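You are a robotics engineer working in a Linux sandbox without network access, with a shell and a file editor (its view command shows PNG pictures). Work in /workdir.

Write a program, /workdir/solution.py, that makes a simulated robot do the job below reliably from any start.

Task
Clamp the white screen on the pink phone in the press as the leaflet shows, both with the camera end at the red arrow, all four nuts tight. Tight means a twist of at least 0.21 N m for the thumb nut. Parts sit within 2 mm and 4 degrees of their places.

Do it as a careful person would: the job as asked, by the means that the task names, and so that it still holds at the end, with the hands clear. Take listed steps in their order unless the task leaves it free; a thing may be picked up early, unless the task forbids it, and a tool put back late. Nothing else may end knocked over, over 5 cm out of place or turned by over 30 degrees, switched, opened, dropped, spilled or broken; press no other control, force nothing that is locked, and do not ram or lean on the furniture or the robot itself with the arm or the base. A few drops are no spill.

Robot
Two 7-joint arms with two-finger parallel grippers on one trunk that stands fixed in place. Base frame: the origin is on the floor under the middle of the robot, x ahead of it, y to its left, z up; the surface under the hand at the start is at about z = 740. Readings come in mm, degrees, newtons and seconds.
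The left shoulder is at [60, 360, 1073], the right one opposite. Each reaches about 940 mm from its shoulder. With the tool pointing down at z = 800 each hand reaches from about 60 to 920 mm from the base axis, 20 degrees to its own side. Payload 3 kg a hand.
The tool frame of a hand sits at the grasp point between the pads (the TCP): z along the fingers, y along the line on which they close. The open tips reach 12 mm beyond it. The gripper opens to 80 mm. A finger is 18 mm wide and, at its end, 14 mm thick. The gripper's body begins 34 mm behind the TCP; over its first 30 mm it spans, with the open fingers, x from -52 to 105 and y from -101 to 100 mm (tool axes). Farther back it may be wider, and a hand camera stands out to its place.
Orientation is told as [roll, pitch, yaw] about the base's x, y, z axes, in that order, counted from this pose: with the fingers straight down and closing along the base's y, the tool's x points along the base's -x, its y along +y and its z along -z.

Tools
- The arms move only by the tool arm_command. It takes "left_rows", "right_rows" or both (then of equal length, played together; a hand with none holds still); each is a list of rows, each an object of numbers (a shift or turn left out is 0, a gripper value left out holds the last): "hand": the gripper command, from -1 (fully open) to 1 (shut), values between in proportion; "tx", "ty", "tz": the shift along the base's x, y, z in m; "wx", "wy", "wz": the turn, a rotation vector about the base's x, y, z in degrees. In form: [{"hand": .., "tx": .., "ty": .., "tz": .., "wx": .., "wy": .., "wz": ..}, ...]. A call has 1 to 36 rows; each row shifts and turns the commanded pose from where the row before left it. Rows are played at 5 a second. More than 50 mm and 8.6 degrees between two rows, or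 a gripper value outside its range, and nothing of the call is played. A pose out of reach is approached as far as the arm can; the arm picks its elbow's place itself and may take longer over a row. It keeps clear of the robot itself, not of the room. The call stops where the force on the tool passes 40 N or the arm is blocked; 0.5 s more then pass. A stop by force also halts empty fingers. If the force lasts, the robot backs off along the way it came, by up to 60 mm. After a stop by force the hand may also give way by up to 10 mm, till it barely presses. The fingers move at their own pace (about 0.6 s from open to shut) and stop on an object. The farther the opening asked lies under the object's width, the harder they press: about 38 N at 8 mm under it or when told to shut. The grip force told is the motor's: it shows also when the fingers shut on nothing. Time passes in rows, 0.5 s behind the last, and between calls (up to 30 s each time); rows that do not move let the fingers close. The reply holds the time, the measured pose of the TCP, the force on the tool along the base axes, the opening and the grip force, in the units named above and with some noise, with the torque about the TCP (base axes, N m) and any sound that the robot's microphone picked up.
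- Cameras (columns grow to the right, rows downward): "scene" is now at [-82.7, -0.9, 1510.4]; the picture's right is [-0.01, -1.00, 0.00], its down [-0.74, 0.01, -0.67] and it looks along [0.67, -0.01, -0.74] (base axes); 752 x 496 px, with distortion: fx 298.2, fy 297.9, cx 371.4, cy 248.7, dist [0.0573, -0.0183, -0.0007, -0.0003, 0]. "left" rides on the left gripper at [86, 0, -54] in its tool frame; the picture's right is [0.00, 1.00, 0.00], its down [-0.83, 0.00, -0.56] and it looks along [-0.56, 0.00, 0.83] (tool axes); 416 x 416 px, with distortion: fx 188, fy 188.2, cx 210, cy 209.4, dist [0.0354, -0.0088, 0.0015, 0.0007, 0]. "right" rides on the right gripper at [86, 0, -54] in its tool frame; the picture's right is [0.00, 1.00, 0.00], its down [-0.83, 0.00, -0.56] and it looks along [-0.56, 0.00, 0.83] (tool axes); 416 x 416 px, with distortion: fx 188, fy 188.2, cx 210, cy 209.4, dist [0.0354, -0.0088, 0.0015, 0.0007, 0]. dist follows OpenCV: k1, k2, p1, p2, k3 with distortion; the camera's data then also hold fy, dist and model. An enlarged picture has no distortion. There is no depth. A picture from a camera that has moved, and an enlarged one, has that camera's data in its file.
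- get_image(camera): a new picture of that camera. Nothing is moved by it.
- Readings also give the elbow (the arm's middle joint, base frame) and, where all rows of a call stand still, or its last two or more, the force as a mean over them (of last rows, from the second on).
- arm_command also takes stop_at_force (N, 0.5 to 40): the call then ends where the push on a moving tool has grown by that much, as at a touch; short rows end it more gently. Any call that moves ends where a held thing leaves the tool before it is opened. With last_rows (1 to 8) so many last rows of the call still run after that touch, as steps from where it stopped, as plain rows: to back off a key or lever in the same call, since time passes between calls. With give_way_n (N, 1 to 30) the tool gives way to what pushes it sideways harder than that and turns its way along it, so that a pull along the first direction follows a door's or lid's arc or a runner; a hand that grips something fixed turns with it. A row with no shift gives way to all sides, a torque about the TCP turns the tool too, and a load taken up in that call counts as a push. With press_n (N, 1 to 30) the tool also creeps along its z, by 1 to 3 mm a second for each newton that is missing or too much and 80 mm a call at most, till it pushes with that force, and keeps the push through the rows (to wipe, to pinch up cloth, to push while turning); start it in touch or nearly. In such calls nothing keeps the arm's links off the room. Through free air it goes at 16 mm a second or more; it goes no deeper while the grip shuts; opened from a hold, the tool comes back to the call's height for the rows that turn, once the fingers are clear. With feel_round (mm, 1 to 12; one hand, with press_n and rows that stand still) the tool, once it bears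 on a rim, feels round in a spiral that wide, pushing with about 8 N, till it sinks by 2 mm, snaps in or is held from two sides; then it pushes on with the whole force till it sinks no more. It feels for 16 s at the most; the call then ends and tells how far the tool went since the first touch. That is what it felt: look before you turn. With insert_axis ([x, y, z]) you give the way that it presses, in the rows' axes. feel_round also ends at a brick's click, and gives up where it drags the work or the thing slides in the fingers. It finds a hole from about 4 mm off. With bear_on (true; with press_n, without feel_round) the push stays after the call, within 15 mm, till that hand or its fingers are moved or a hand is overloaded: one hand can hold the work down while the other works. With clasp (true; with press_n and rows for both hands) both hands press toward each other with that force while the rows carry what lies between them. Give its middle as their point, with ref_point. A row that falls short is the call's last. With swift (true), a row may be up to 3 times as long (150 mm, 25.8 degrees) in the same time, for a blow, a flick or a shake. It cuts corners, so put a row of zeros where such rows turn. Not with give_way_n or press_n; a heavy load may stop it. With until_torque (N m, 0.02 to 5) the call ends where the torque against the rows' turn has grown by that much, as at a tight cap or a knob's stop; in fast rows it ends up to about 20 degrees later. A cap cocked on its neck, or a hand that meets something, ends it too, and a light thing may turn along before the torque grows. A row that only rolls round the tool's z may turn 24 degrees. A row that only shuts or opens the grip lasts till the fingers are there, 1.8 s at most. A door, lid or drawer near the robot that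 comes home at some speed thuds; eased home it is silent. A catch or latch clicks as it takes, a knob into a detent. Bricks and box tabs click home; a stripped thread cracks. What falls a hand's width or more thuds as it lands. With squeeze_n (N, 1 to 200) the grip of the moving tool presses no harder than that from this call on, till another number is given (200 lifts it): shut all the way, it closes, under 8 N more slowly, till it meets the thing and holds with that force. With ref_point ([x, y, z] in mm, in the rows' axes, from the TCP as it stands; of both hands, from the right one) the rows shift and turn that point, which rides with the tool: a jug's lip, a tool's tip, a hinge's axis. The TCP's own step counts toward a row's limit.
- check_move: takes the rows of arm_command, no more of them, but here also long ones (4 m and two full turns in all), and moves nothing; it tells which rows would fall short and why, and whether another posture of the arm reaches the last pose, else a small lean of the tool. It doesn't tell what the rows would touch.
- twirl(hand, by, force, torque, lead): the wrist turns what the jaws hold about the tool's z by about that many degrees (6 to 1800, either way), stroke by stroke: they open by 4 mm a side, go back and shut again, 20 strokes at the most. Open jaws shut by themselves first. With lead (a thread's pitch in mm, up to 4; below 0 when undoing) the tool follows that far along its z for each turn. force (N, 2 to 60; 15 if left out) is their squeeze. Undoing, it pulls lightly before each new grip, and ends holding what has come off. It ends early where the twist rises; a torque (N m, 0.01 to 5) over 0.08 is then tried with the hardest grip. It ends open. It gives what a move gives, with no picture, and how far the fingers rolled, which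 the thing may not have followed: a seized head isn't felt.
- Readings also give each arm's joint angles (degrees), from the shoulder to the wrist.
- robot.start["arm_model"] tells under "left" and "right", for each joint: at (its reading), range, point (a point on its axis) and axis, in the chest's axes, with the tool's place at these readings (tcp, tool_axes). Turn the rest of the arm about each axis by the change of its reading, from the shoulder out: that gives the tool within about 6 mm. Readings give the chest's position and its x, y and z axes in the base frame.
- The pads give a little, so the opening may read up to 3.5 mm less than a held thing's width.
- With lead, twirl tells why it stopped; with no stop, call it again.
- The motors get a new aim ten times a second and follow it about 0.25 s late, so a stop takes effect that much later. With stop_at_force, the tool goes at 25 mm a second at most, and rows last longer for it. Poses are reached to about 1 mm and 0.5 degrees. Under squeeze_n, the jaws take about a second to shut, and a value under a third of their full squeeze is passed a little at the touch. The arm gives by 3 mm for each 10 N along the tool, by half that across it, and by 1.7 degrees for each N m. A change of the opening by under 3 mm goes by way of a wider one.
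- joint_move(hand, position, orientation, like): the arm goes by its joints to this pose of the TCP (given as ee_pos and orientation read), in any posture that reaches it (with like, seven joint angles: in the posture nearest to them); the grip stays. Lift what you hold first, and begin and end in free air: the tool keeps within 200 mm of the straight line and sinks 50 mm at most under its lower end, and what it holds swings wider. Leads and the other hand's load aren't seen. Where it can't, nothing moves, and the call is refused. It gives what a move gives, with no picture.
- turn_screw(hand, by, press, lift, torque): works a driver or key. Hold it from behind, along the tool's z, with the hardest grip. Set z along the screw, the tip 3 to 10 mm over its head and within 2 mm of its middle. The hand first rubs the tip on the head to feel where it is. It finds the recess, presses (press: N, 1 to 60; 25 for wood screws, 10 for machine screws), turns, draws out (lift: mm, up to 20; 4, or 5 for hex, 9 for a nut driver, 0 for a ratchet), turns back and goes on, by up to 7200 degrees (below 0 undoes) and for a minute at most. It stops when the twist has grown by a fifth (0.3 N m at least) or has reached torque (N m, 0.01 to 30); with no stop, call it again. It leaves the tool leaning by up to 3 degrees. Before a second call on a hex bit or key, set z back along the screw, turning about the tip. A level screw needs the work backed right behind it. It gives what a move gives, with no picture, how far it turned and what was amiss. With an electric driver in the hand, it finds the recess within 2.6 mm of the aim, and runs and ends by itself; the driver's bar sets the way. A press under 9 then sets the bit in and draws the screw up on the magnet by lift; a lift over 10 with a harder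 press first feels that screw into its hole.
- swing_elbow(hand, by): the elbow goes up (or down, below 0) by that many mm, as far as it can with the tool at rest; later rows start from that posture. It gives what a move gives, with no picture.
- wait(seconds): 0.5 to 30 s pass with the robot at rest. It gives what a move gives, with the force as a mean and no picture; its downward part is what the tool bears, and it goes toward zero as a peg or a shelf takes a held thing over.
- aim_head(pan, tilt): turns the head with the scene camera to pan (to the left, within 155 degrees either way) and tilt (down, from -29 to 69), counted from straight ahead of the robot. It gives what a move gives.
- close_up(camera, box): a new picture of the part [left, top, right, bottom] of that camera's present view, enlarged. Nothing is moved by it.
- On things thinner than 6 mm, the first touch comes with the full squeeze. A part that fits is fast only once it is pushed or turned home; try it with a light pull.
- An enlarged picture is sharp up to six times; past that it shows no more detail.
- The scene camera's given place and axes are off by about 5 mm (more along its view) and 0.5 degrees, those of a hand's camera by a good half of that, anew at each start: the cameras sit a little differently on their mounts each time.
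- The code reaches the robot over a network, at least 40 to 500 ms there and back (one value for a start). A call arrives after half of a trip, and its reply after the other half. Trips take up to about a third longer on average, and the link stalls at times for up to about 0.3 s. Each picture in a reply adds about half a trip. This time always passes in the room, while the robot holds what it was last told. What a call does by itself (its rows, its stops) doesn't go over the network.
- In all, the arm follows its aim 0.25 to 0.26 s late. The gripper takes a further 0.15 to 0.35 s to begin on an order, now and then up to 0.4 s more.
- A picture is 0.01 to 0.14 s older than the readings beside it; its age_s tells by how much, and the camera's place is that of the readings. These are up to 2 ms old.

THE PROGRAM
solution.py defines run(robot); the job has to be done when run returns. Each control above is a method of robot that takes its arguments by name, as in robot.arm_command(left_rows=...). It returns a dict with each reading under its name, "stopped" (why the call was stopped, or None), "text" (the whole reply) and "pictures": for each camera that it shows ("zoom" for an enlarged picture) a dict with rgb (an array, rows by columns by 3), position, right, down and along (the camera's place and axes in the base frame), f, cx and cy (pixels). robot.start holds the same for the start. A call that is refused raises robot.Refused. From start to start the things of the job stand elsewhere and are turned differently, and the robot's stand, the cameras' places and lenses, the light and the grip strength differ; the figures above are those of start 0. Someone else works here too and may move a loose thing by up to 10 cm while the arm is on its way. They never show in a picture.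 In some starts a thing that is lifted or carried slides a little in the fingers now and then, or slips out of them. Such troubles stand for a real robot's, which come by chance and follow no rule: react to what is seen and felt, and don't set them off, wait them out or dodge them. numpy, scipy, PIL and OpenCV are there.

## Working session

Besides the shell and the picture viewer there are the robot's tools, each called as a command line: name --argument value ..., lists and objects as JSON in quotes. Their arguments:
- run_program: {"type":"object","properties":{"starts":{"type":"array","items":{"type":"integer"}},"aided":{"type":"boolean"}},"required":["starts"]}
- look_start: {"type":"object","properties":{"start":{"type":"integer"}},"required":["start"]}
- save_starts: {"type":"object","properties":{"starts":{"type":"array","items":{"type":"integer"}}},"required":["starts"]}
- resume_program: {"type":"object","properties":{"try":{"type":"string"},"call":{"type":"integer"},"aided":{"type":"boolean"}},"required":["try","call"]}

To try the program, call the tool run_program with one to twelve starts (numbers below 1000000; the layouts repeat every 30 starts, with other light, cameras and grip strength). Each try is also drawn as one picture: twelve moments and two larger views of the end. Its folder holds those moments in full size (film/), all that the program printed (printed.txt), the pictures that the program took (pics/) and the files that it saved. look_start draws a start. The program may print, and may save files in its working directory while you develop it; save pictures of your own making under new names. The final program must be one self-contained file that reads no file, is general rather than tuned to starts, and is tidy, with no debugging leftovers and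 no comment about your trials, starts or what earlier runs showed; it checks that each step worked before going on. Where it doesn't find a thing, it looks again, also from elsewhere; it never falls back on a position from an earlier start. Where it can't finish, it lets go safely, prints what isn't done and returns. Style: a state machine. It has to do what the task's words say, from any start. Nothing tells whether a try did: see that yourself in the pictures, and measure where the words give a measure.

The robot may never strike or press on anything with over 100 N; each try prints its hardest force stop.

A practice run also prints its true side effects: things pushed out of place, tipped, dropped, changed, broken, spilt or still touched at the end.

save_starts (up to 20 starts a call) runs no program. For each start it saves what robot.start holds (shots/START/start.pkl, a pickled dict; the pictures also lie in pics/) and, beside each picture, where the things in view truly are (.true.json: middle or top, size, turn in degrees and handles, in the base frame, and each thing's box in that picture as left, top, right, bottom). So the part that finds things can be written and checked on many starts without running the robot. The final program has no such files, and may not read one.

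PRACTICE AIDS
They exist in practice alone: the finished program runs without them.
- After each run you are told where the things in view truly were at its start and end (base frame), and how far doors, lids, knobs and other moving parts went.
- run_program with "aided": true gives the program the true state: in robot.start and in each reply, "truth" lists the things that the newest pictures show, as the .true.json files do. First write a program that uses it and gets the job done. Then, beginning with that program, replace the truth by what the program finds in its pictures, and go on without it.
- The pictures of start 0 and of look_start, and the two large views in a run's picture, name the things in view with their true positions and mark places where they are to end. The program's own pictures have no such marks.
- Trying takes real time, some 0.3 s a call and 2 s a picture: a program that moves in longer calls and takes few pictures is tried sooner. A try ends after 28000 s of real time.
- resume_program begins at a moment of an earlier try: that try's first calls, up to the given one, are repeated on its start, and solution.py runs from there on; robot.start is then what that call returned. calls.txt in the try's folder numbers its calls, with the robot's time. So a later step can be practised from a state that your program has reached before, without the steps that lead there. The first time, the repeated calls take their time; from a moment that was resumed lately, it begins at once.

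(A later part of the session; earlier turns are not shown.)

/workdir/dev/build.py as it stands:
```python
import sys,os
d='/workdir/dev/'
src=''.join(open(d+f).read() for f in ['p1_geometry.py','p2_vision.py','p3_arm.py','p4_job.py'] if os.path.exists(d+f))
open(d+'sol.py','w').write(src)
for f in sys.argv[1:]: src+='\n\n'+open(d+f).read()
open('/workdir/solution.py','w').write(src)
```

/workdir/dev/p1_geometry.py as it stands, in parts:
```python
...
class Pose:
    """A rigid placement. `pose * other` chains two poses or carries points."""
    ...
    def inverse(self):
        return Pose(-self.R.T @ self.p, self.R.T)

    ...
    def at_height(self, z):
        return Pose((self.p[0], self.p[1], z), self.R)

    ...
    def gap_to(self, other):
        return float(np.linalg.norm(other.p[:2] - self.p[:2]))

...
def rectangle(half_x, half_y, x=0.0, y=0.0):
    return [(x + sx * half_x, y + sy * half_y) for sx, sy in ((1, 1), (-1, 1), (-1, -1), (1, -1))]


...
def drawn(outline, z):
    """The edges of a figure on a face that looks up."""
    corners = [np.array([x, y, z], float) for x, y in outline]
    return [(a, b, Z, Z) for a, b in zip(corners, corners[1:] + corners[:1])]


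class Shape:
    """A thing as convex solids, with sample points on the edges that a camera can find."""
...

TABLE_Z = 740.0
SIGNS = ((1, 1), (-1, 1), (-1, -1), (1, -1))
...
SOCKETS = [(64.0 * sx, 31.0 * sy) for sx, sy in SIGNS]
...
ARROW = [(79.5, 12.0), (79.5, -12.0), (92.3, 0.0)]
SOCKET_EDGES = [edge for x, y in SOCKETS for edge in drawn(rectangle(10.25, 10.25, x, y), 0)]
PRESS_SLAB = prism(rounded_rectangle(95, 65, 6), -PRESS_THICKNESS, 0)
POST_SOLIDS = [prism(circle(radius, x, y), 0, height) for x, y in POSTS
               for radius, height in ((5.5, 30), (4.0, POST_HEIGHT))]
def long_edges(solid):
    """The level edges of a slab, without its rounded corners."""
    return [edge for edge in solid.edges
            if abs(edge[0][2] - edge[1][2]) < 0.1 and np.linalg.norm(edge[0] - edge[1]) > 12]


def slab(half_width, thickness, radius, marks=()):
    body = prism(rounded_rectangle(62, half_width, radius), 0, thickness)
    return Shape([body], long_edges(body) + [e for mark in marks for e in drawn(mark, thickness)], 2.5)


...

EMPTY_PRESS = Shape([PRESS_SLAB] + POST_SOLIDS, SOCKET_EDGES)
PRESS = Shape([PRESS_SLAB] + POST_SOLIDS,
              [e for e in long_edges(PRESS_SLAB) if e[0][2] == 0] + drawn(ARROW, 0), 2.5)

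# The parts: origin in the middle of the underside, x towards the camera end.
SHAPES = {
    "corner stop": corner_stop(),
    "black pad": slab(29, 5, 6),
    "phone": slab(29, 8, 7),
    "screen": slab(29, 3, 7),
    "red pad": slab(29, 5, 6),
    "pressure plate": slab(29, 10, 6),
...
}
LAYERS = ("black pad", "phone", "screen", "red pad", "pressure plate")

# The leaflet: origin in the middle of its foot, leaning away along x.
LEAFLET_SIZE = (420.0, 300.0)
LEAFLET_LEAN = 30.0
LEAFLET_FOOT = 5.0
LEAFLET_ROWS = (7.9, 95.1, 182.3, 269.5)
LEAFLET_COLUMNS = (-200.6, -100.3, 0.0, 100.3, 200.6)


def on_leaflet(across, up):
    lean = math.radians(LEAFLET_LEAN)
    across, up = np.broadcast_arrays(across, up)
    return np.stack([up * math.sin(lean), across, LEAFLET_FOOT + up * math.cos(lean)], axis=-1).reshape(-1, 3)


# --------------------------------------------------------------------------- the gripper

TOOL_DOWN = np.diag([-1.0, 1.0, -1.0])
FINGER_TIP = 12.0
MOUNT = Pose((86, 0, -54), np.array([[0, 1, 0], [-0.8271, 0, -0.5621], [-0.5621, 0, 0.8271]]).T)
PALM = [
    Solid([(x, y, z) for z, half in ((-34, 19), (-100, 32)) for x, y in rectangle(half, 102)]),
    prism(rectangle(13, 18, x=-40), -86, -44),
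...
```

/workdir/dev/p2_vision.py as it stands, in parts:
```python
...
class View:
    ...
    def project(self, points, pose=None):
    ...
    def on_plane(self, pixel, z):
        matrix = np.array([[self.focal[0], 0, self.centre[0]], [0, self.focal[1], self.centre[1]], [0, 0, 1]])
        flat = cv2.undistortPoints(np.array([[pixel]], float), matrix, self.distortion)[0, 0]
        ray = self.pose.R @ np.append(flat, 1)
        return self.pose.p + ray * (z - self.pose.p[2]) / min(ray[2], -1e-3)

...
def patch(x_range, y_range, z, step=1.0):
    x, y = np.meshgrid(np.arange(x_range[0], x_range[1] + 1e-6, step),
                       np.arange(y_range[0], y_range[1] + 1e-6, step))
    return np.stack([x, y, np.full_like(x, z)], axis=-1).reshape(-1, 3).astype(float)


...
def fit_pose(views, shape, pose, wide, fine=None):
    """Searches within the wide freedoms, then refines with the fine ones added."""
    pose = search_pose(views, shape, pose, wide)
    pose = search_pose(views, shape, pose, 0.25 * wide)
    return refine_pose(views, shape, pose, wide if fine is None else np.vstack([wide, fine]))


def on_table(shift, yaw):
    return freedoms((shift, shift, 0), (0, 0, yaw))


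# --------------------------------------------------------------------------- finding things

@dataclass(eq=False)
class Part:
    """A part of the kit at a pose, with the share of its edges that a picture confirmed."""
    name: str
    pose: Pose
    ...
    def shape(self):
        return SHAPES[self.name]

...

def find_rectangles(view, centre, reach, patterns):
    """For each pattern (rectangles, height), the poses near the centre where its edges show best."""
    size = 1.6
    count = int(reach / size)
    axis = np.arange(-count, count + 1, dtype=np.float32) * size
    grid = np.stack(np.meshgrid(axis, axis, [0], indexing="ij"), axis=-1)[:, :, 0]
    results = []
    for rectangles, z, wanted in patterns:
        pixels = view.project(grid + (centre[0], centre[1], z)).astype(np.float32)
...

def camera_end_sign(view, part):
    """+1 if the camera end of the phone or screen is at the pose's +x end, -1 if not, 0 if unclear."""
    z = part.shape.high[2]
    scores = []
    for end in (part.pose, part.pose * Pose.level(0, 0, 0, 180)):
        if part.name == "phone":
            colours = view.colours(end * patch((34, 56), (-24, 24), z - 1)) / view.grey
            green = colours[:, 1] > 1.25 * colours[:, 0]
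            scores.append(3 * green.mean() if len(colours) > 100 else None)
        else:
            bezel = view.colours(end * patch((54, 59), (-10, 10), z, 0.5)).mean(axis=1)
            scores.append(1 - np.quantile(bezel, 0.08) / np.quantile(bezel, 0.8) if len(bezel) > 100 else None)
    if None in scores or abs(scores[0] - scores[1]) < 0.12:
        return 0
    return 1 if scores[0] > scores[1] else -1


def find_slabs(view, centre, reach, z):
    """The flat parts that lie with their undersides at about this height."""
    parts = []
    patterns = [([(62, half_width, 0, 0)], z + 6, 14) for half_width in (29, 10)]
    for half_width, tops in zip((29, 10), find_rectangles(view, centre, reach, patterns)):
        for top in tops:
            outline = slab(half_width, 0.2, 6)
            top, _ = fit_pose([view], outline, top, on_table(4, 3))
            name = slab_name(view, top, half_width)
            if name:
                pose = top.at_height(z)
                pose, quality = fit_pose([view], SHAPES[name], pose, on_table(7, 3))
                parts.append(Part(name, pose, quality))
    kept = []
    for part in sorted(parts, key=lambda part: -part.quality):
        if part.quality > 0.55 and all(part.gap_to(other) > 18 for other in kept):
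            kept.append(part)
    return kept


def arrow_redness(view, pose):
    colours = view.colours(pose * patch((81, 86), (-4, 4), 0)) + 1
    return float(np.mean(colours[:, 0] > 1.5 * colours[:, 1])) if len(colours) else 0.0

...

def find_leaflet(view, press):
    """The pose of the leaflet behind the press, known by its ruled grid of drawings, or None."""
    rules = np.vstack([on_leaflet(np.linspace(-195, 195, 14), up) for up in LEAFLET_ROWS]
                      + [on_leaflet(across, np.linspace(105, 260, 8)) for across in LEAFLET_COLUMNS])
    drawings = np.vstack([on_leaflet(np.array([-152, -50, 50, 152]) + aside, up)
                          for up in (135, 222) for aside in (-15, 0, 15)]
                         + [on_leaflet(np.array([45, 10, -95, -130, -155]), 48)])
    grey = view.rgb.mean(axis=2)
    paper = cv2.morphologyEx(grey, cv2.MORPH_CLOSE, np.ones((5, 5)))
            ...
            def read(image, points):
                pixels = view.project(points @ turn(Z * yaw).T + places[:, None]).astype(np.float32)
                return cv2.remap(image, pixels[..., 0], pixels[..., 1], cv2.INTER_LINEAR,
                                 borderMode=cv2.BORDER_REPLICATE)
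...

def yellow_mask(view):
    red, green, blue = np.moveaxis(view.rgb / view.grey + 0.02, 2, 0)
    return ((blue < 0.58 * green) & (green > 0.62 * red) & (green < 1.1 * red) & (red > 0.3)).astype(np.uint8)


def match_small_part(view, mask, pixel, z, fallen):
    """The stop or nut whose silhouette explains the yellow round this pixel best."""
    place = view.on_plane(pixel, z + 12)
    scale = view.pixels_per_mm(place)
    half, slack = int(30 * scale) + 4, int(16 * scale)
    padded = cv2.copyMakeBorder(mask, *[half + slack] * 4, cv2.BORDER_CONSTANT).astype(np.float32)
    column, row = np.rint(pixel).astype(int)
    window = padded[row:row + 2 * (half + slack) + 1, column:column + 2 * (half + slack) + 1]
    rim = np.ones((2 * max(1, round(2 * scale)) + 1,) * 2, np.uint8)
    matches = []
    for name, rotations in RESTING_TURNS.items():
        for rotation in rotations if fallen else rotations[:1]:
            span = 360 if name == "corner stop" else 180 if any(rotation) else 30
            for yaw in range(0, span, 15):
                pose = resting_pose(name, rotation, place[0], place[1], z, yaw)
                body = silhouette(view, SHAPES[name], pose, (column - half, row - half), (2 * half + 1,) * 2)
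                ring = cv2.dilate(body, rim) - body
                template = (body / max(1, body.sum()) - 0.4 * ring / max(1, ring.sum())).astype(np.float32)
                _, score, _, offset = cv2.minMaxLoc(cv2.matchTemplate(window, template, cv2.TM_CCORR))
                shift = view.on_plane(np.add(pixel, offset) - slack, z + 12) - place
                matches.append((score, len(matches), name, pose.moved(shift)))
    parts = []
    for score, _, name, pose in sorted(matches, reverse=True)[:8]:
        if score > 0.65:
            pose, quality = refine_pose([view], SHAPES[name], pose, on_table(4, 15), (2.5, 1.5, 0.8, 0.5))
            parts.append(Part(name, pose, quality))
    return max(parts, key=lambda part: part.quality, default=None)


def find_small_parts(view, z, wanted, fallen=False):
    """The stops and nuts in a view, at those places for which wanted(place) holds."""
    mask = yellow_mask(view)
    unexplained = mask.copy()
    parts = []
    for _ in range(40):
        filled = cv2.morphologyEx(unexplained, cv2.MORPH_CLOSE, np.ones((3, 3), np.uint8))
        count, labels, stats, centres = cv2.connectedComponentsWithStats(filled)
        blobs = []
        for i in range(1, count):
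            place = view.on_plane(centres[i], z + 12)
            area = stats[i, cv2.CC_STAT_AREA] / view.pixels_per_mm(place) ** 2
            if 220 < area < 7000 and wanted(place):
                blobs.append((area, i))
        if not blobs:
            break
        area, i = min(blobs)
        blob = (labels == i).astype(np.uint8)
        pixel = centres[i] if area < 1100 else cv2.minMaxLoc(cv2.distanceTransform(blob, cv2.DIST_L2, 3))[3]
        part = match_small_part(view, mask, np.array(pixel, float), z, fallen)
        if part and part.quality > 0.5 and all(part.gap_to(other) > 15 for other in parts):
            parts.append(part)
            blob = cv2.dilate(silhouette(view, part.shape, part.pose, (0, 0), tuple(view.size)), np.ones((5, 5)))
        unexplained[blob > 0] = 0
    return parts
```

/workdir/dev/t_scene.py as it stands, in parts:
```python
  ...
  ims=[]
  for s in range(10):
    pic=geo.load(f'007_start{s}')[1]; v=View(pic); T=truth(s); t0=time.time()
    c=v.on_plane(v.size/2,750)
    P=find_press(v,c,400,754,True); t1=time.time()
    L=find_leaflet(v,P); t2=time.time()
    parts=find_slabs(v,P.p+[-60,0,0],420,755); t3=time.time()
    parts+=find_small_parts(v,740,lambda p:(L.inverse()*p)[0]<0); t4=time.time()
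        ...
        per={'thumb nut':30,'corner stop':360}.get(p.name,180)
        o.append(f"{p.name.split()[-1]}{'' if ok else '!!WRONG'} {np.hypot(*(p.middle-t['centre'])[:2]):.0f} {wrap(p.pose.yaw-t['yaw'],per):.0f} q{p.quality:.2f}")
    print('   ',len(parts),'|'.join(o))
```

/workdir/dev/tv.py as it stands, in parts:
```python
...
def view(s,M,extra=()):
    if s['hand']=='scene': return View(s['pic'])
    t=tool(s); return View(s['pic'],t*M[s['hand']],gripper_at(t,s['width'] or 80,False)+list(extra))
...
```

View /workdir/pics/m.png

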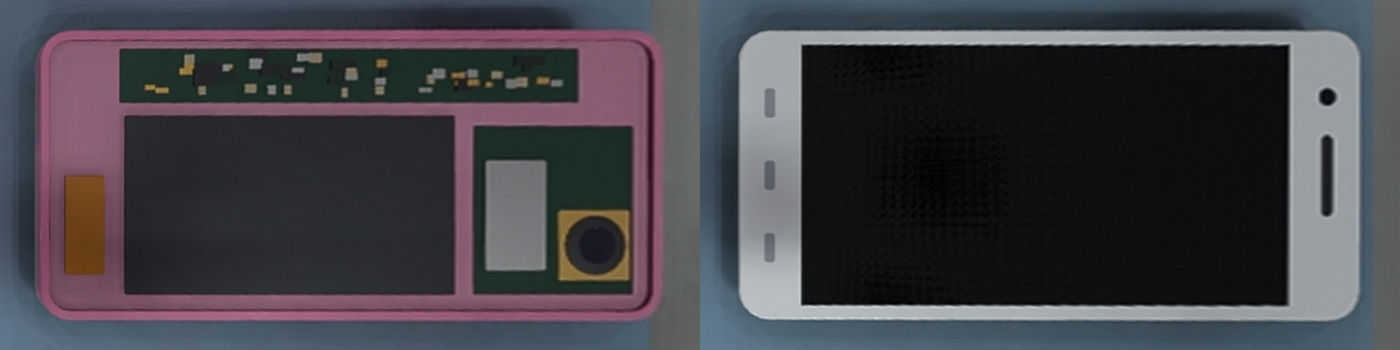

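```bash
cd /workdir/dev; python3 - <<'E'
s=open('p1_geometry.py').read()
s=s.replace('''    "phone": slab(29, 8, 7),
    "screen": slab(29, 3, 7),
''','''    "phone": slab(29, 8, 7, [rectangle(33, 17.9, -12, -6.1), rectangle(16, 16.9, 40.6, -7.1)]),
    "screen": slab(29, 3, 7, [rectangle(48.8, 26, -1, 0)]),
''')
s=s.replace('''EMPTY_PRESS = Shape([PRESS_SLAB] + POST_SOLIDS, SOCKET_EDGES)
PRESS = Shape([PRESS_SLAB] + POST_SOLIDS,
              [e for e in long_edges(PRESS_SLAB) if e[0][2] == 0] + drawn(ARROW, 0), 2.5)
''','''PRESS_OUTLINE = [edge for edge in long_edges(PRESS_SLAB) if edge[0][2] == 0] + drawn(ARROW, 0)
PRESS = Shape([PRESS_SLAB] + POST_SOLIDS, PRESS_OUTLINE, 2.5)
EMPTY_PRESS = Shape([PRESS_SLAB] + POST_SOLIDS, SOCKET_EDGES)
''')
s=s.replace('''LAYERS = ("black pad", "phone", "screen", "red pad", "pressure plate")
''','''LAYERS = ("black pad", "phone", "screen", "red pad", "pressure plate")
SMALL_PARTS = ("corner stop", "thumb nut")


def face(middle, ends, half_width, end_start):
    """Coloured fields of a top face: (colour, half length, half width, x of the middle)."""
    return [(middle, 20, 0.4 * half_width, 0)] + [
        (ends, (60.5 - end_start) / 2, 0.7 * half_width, sign * (60.5 + end_start) / 2) for sign in (1, -1)]


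FACES = {
    "black pad": face("dark", "dark", 29, 52),
    "phone": face("dark", "pink", 29, 57.5),
    "screen": face("dark", "light", 29, 52),
    "red pad": face("red", "red", 29, 52),
    "pressure plate": face("light", "light", 29, 52),
    "clamp bar": face("blue", "blue", 10, 54),
}

# The flat parts are laid out on risers, on thin boards.
BOARD_THICKNESS = 5.0
RISER_HEIGHT = 15.0
''')
s=s.replace("TABLE_Z = 740.0","ROUGH_TABLE_Z = 740.0")
open('p1_geometry.py','w').write(s)

s=open('p2_vision.py').read()
a=s.index('def find_rectangles'); b=s.index('def camera_end_sign')
s=s[:a]+'''def colour_classes(rgb, grey):
    """For each colour of the kit, which of these pixels have it."""
    balanced = rgb / grey + 0.02
    red, green, blue = np.moveaxis(balanced, -1, 0)
    most, least = balanced.max(axis=-1), balanced.min(axis=-1)
    return {
        "blue": (blue > 1.9 * red) & (blue > 1.2 * green) & (blue > 0.4),
        "red": (red > 1.7 * np.maximum(green, blue)) & (blue > 0.7 * green) & (red > 0.4),
        "pink": (red > 1.15 * green) & (blue > 1.05 * green) & (blue > 0.55 * red) & (red > 0.45),
        "yellow": (blue < 0.58 * green) & (green > 0.62 * red) & (green < 1.1 * red) & (red > 0.3),
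        "green": green > 1.25 * red,
        "dark": most < 0.62,
        "light": (least > 0.68) & (most < 1.3 * least),
    }


def colour_share(view, points, colour):
    """The share of the visible points that have this colour, or None if too few are in sight."""
    colours = view.colours(points)
    return float(colour_classes(colours, view.grey)[colour].mean()) if len(colours) > 0.3 * len(points) else None


def face_match(view, part):
    """How well the worst of the visible fields of a flat part's face has its colour."""
    shares = [colour_share(view, part.pose * patch((x - half_x, x + half_x), (-half_y, half_y), part.shape.high[2]),
                           colour) for colour, half_x, half_y, x in FACES[part.name]]
    return min((share for share in shares if share is not None), default=0.0)


def find_figures(view, centre, reach, figures):
    """The likeliest poses, near the centre and at its height, of each figure (rectangles, fields)."""
    cell = 2.0
    count = int(reach / cell)
    axis = np.arange(-count, count + 1) * cell
    grid = np.stack(np.meshgrid(axis, axis, [0], indexing="ij"), axis=-1)[:, :, 0]
    candidates = [[] for _ in figures]

    def mean_over(image, half_x, half_y, x, y):
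        means = cv2.blur(image, (int(2 * half_y / cell) | 1, int(2 * half_x / cell) | 1))
        return np.roll(means, (-round(x / cell), -round(y / cell)), (0, 1))

    pixels = view.project(grid + centre).astype(np.float32)
    top = cv2.remap(view.rgb, pixels[..., 0], pixels[..., 1], cv2.INTER_LINEAR, borderMode=cv2.BORDER_REPLICATE)
    classes = colour_classes(top, view.grey)
    colours = {field[0] for _, fields in figures for field in fields}
    for yaw in np.arange(-90, 90, 3.0):
        def upright(image):
            matrix = cv2.getRotationMatrix2D((count, count), -yaw, 1)
            return cv2.warpAffine(image.astype(np.float32), matrix, top.shape[:2], borderMode=cv2.BORDER_REPLICATE)
        image, masks = upright(top), {colour: upright(classes[colour]) for colour in colours}
        level = cv2.transform(image, np.full((1, 3), 0.1)) + 12
        steps = [np.sqrt(cv2.transform(cv2.Sobel(image, -1, k, 1 - k, ksize=1) ** 2, np.ones((1, 3)))) / level
                 for k in (0, 1)]
        ends, flanks = (cv2.dilate(np.tanh(1.5 * np.maximum(0, steps[k] - steps[1 - k])),
                                   np.ones((3, 1) if k == 0 else (1, 3))) for k in (0, 1))
        for found, (rectangles, fields) in zip(candidates, figures):
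            cues = [mean_over(masks[colour], half_x, half_y, x, 0) for colour, half_x, half_y, x in fields]
            for (half_x, half_y, x, y), sign in itertools.product(rectangles, (1, -1)):
                cues.append(mean_over(ends, 0, 0.85 * half_y, x + sign * half_x, y))
                cues.append(mean_over(flanks, 0.85 * half_x, 0, x, y + sign * half_y))
            score = np.exp(np.mean(np.log(np.maximum(cues, 0.002)), axis=0))
            peaks = np.argwhere((score == cv2.dilate(score, np.ones((9, 9)))) & (score > 0.3))
            found += [(score[i, j], Pose.level(*centre, yaw) * Pose((axis[i], axis[j], 0))) for i, j in peaks]
    results = []
    for found in candidates:
        kept = []
        for score, pose in sorted(found, key=lambda candidate: -candidate[0])[:400]:
            if len(kept) < 6 and all(pose.gap_to(other) > 16 for _, other in kept):
                kept.append((score, pose))
        results.append(kept)
    return results


'''+s[b:]
a=s.index('def camera_end_sign'); b=s.index('def find_leaflet')
s=s[:a]+'''def camera_end_sign(view, part):
    """+1 if the camera end of the phone or screen is at the pose's +x end, -1 if not, 0 if unclear."""
    z = part.shape.high[2]
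    scores = []
    for end in (part.pose, part.pose * HALF_TURN):
        if part.name == "phone":
            scores.append(colour_share(view, end * patch((34, 56), (-24, 24), z), "green"))
        else:
            bezel = view.colours(end * patch((53, 58), (-10, 10), z, 0.5)).mean(axis=1)
            scores.append(1 - np.quantile(bezel, 0.3) / np.quantile(bezel, 0.85) if len(bezel) > 200 else None)
    if None in scores or abs(scores[0] - scores[1]) < 0.06:
        return 0
    return 1 if scores[0] > scores[1] else -1


def find_slabs(view, centre, reach, names, wanted):
    """The flat parts whose undersides lie at about the centre's height, where wanted(place) holds."""
    figures = [([(62, SHAPES[name].high[1], 0, 0)], FACES[name]) for name in names]
    parts = []
    for name, found in zip(names, find_figures(view, centre + 6 * Z, reach, figures)):
        for score, pose in found:
            if wanted(pose.p) and score > 0.6 * found[0][0]:
                ends = [pose, pose * HALF_TURN] if name in ("phone", "screen") else [pose]
                fits = [Part(name, *fit_pose([view], SHAPES[name], end.at_height(centre[2]), on_table(7, 3)))
                        for end in ends]
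                part = max(fits, key=lambda fit: fit.quality + (len(fits) > 1 and camera_end_sign(view, fit)))
                print('   ',name,pose.p.round(),round(score,2),round(part.quality,2),round(face_match(view,part),2)) if DEBUG else 0
                if part.quality > 0.5 and face_match(view, part) > 0.4:
                    parts.append((score, part))
    kept = []
    for _, part in sorted(parts, key=lambda candidate: -candidate[0]):
        if all(part.gap_to(other) > 18 for other in kept):
            kept.append(part)
    return kept


def find_press(view, centre, reach, empty):
    """The pose of the press, known by its outline and its red arrow, or None."""
    rectangles = [(95, 65, 0, 0)] + [(10.25, 10.25, x, y) for x, y in SOCKETS if empty]
    for _, pose in find_figures(view, centre, reach, [(rectangles, [])])[0]:
        for turned in (pose, pose * HALF_TURN):
            turned, quality = fit_pose([view], EMPTY_PRESS if empty else PRESS, turned, on_table(6, 3))
            if quality > 0.5 and (colour_share(view, turned * patch((81, 86), (-4, 4), 0), "red") or 0) > 0.4:
                return turned
    return None


'''+s[b:]
a=s.index('def yellow_mask'); b=s.index('def match_small_part')
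s=s[:a]+s[b:]
s=s.replace("    mask = yellow_mask(view)\n","    mask = colour_classes(view.rgb, view.grey)[\"yellow\"].astype(np.uint8)\n")
s=s.replace("# --------------------------------------------------------------------------- finding things\n","# --------------------------------------------------------------------------- finding things\n\nDEBUG=0\nHALF_TURN = Pose.level(0, 0, 0, 180)\n\n")
open('p2_vision.py','w').write(s)
s=open('t_scene.py').read()
s=s.replace("c=v.on_plane(v.size/2,750)","c=v.on_plane(v.size/2,754)").replace("find_press(v,c,400,754,True)","find_press(v,c,400,True)")
s=s.replace("find_slabs(v,P.p+[-60,0,0],420,755)","find_slabs(v,P.p+[-60,0,1],440,list(FACES),lambda p:(L.inverse()*p)[0]<0 and (abs(P.inverse()*p)[:2]>(95,65)).any())")
s=s.replace("for s in range(10):","sol.DEBUG=len(sys.argv)>2\n  for s in eval(sys.argv[1]):")
s=s.replace("""o.append(f"{p.name.split()[-1]}{""","""per=360 if p.name in('phone','screen') else per\n        o.append(f"{p.name.split()[-1]}{""")
open('t_scene.py','w').write(s)
E
python3 build.py; timeout 560 python3 t_scene.py "range(10)"
```

```text
0 press [713. -18. 754.] -90.3 reach [755, 738] leaf (array([874., -40., 740.]), -10.5) [2.6 0.7 8.  2.2]
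    15 screen 3 -0 q0.53|pad 3 0 q0.75|pad 5 -0 q0.91|plate 5 0 q0.78|bar 7 0 q0.74|bar 7 -0 q0.69|phone 5 -0 q0.66|nut 3 11 q0.62|nut 3 -0 q0.64|nut 3 10 q0.76|nut 4 -3 q0.74|stop 4 2 q0.96|stop 4 3 q0.98|stop 3 -1 q0.96|stop 4 -1 q0.93
1 press [677.  30. 754.] -90.5 reach [699, 730] leaf (array([853.,  -4., 740.]), -11.7) [2.1 0.7 8.5 2.4]
    16 pad 11 -1 q0.88|screen 13 -1 q0.78|pad 9 -0 q0.89|plate 10 -0 q0.83|phone 11 -1 q0.74|bar 11 -1 q0.88|bar 10 0 q0.75|pad!!WRONG 140 -16 q0.53|nut 12 -9 q0.86|nut 11 -11 q0.90|nut 11 -11 q0.83|nut 11 -6 q0.88|stop 9 1 q1.00|stop 10 2 q1.00|stop 10 -1 q1.00|stop 10 -1 q1.00
2 press [723. -14. 754.] -89.8 reach [761, 748] leaf (array([873.,  45., 740.]), -1.5) [2.1 0.6 8.  2.4]
    15 screen 9 1 q0.77|pad 8 0 q0.99|pad 10 -0 q0.92|plate 11 -0 q0.79|bar 11 -0 q0.73|bar 10 0 q0.74|phone 8 -3 q0.62|nut 10 -14 q0.84|nut 10 3 q0.81|nut 9 10 q0.79|nut 10 14 q0.76|stop 9 3 q0.97|stop 10 4 q0.99|stop 11 -3 q0.95|stop 9 4 q1.00
3 press [673.  32. 754.] -90.0 reach [695, 727] leaf (array([846.,  11., 740.]), 3.3) [2.2 0.7 9.1 2.6]
    15 screen 8 -0 q0.82|pad 6 -0 q0.87|pad 7 -0 q0.92|plate 8 -0 q0.83|bar 9 -0 q0.88|phone 7 -0 q0.68|bar 8 -0 q0.85|nut 8 8 q0.93|nut 8 7 q0.86|nut 9 1 q0.91|nut 7 -13 q0.90|stop 7 3 q0.96|stop 6 -0 q1.00|stop 6 -3 q1.00|stop 11 3 q1.00
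4 press [623.  37. 754.] -89.6 reach [649, 689] leaf (array([798.,  98., 740.]), -7.2) [2.2 0.7 9.3 3.2]
    15 pad 7 0 q0.75|screen 8 0 q0.73|pad 12 1 q0.96|plate 12 1 q0.84|bar 12 1 q0.79|phone 5 1 q0.67|bar 12 1 q0.83|nut 11 13 q0.83|nut 10 8 q0.83|nut 11 2 q0.81|nut 10 11 q0.81|stop 11 3 q0.98|stop 10 3 q0.98|stop 10 5 q1.00|stop 11 -1 q0.99
5 press [ 616. -122.  754.] -90.2 reach [736, 605] leaf (array([ 764., -192.,  740.]), -2.0) [2.2 0.6 9.5 2.8]
    15 screen 3 -0 q0.83|pad 4 -0 q1.00|pad 1 -1 q0.77|plate 2 -1 q0.91|phone 3 -1 q0.76|bar 2 -1 q0.93|bar 2 -1 q0.96|nut 3 -15 q0.91|nut 4 -13 q0.88|nut 2 11 q0.88|nut 4 -13 q0.78|stop 2 3 q1.00|stop 3 -2 q1.00|stop 3 4 q1.00|stop 3 1 q1.00
6 press [669. -81. 754.] -90.1 reach [751, 670] leaf (array([823., -82., 740.]), -2.8) [2.1 0.6 9.7 2.1]
    15 pad 11 0 q1.00|screen 11 0 q0.79|pad 11 0 q0.75|plate 12 0 q0.85|bar 12 0 q0.89|phone 10 0 q0.55|bar 12 0 q0.92|nut 11 15 q0.83|nut 10 3 q0.79|nut 11 13 q0.81|stop 10 2 q0.98|stop 9 1 q0.94|stop 12 5 q1.00|stop 10 3 q1.00|nut 11 14 q0.83
7 press [667. -82. 754.] -90.3 reach [751, 668] leaf (array([804., -67., 740.]), -11.0) [2.  0.6 8.9 3. ]
    15 screen 12 -1 q0.74|plate 11 -0 q0.85|pad 10 -0 q0.72|pad 11 -1 q0.78|phone 11 -1 q0.68|bar 12 -0 q0.94|bar 12 -0 q0.96|nut 11 10 q0.72|nut 11 -9 q0.90|nut 11 -7 q0.67|nut 11 -8 q0.88|stop 10 2 q1.00|stop 12 -5 q1.00|stop 11 -4 q1.00|stop 11 5 q1.00
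8 press [712. -64. 754.] -90.2 reach [778, 716] leaf (array([ 881., -123.,  740.]), -10.0) [2.4 0.7 9.9 3.2]
    15 screen 4 -1 q0.70|pad 3 -1 q0.94|plate 8 -0 q0.78|pad 9 -0 q0.87|phone 3 -1 q0.70|bar 11 -0 q0.86|bar 10 -0 q0.90|nut 5 -13 q0.83|nut 5 -5 q0.83|nut 5 -14 q0.84|nut 5 7 q0.90|stop 4 -1 q1.00|stop 7 4 q0.98|stop 5 0 q0.96|stop 6 3 q1.00
9 press [618. -16. 754.] -89.8 reach [673, 656] leaf (array([740.,  -3., 740.]), -0.5) [ 2.7  0.9 13.6  4.1]
    15 screen 6 -0 q0.82|pad 4 -0 q0.96|plate 5 -0 q0.90|pad 4 -0 q0.80|phone 6 -0 q0.75|bar 5 -0 q0.94|bar 5 -0 q0.95|nut 5 -1 q0.93|nut 4 6 q0.88|nut 5 2 q0.86|nut 5 13 q0.91|stop 5 0 q1.00|stop 4 0 q1.00|stop 4 -0 q1.00|stop 4 -2 q1.00
```

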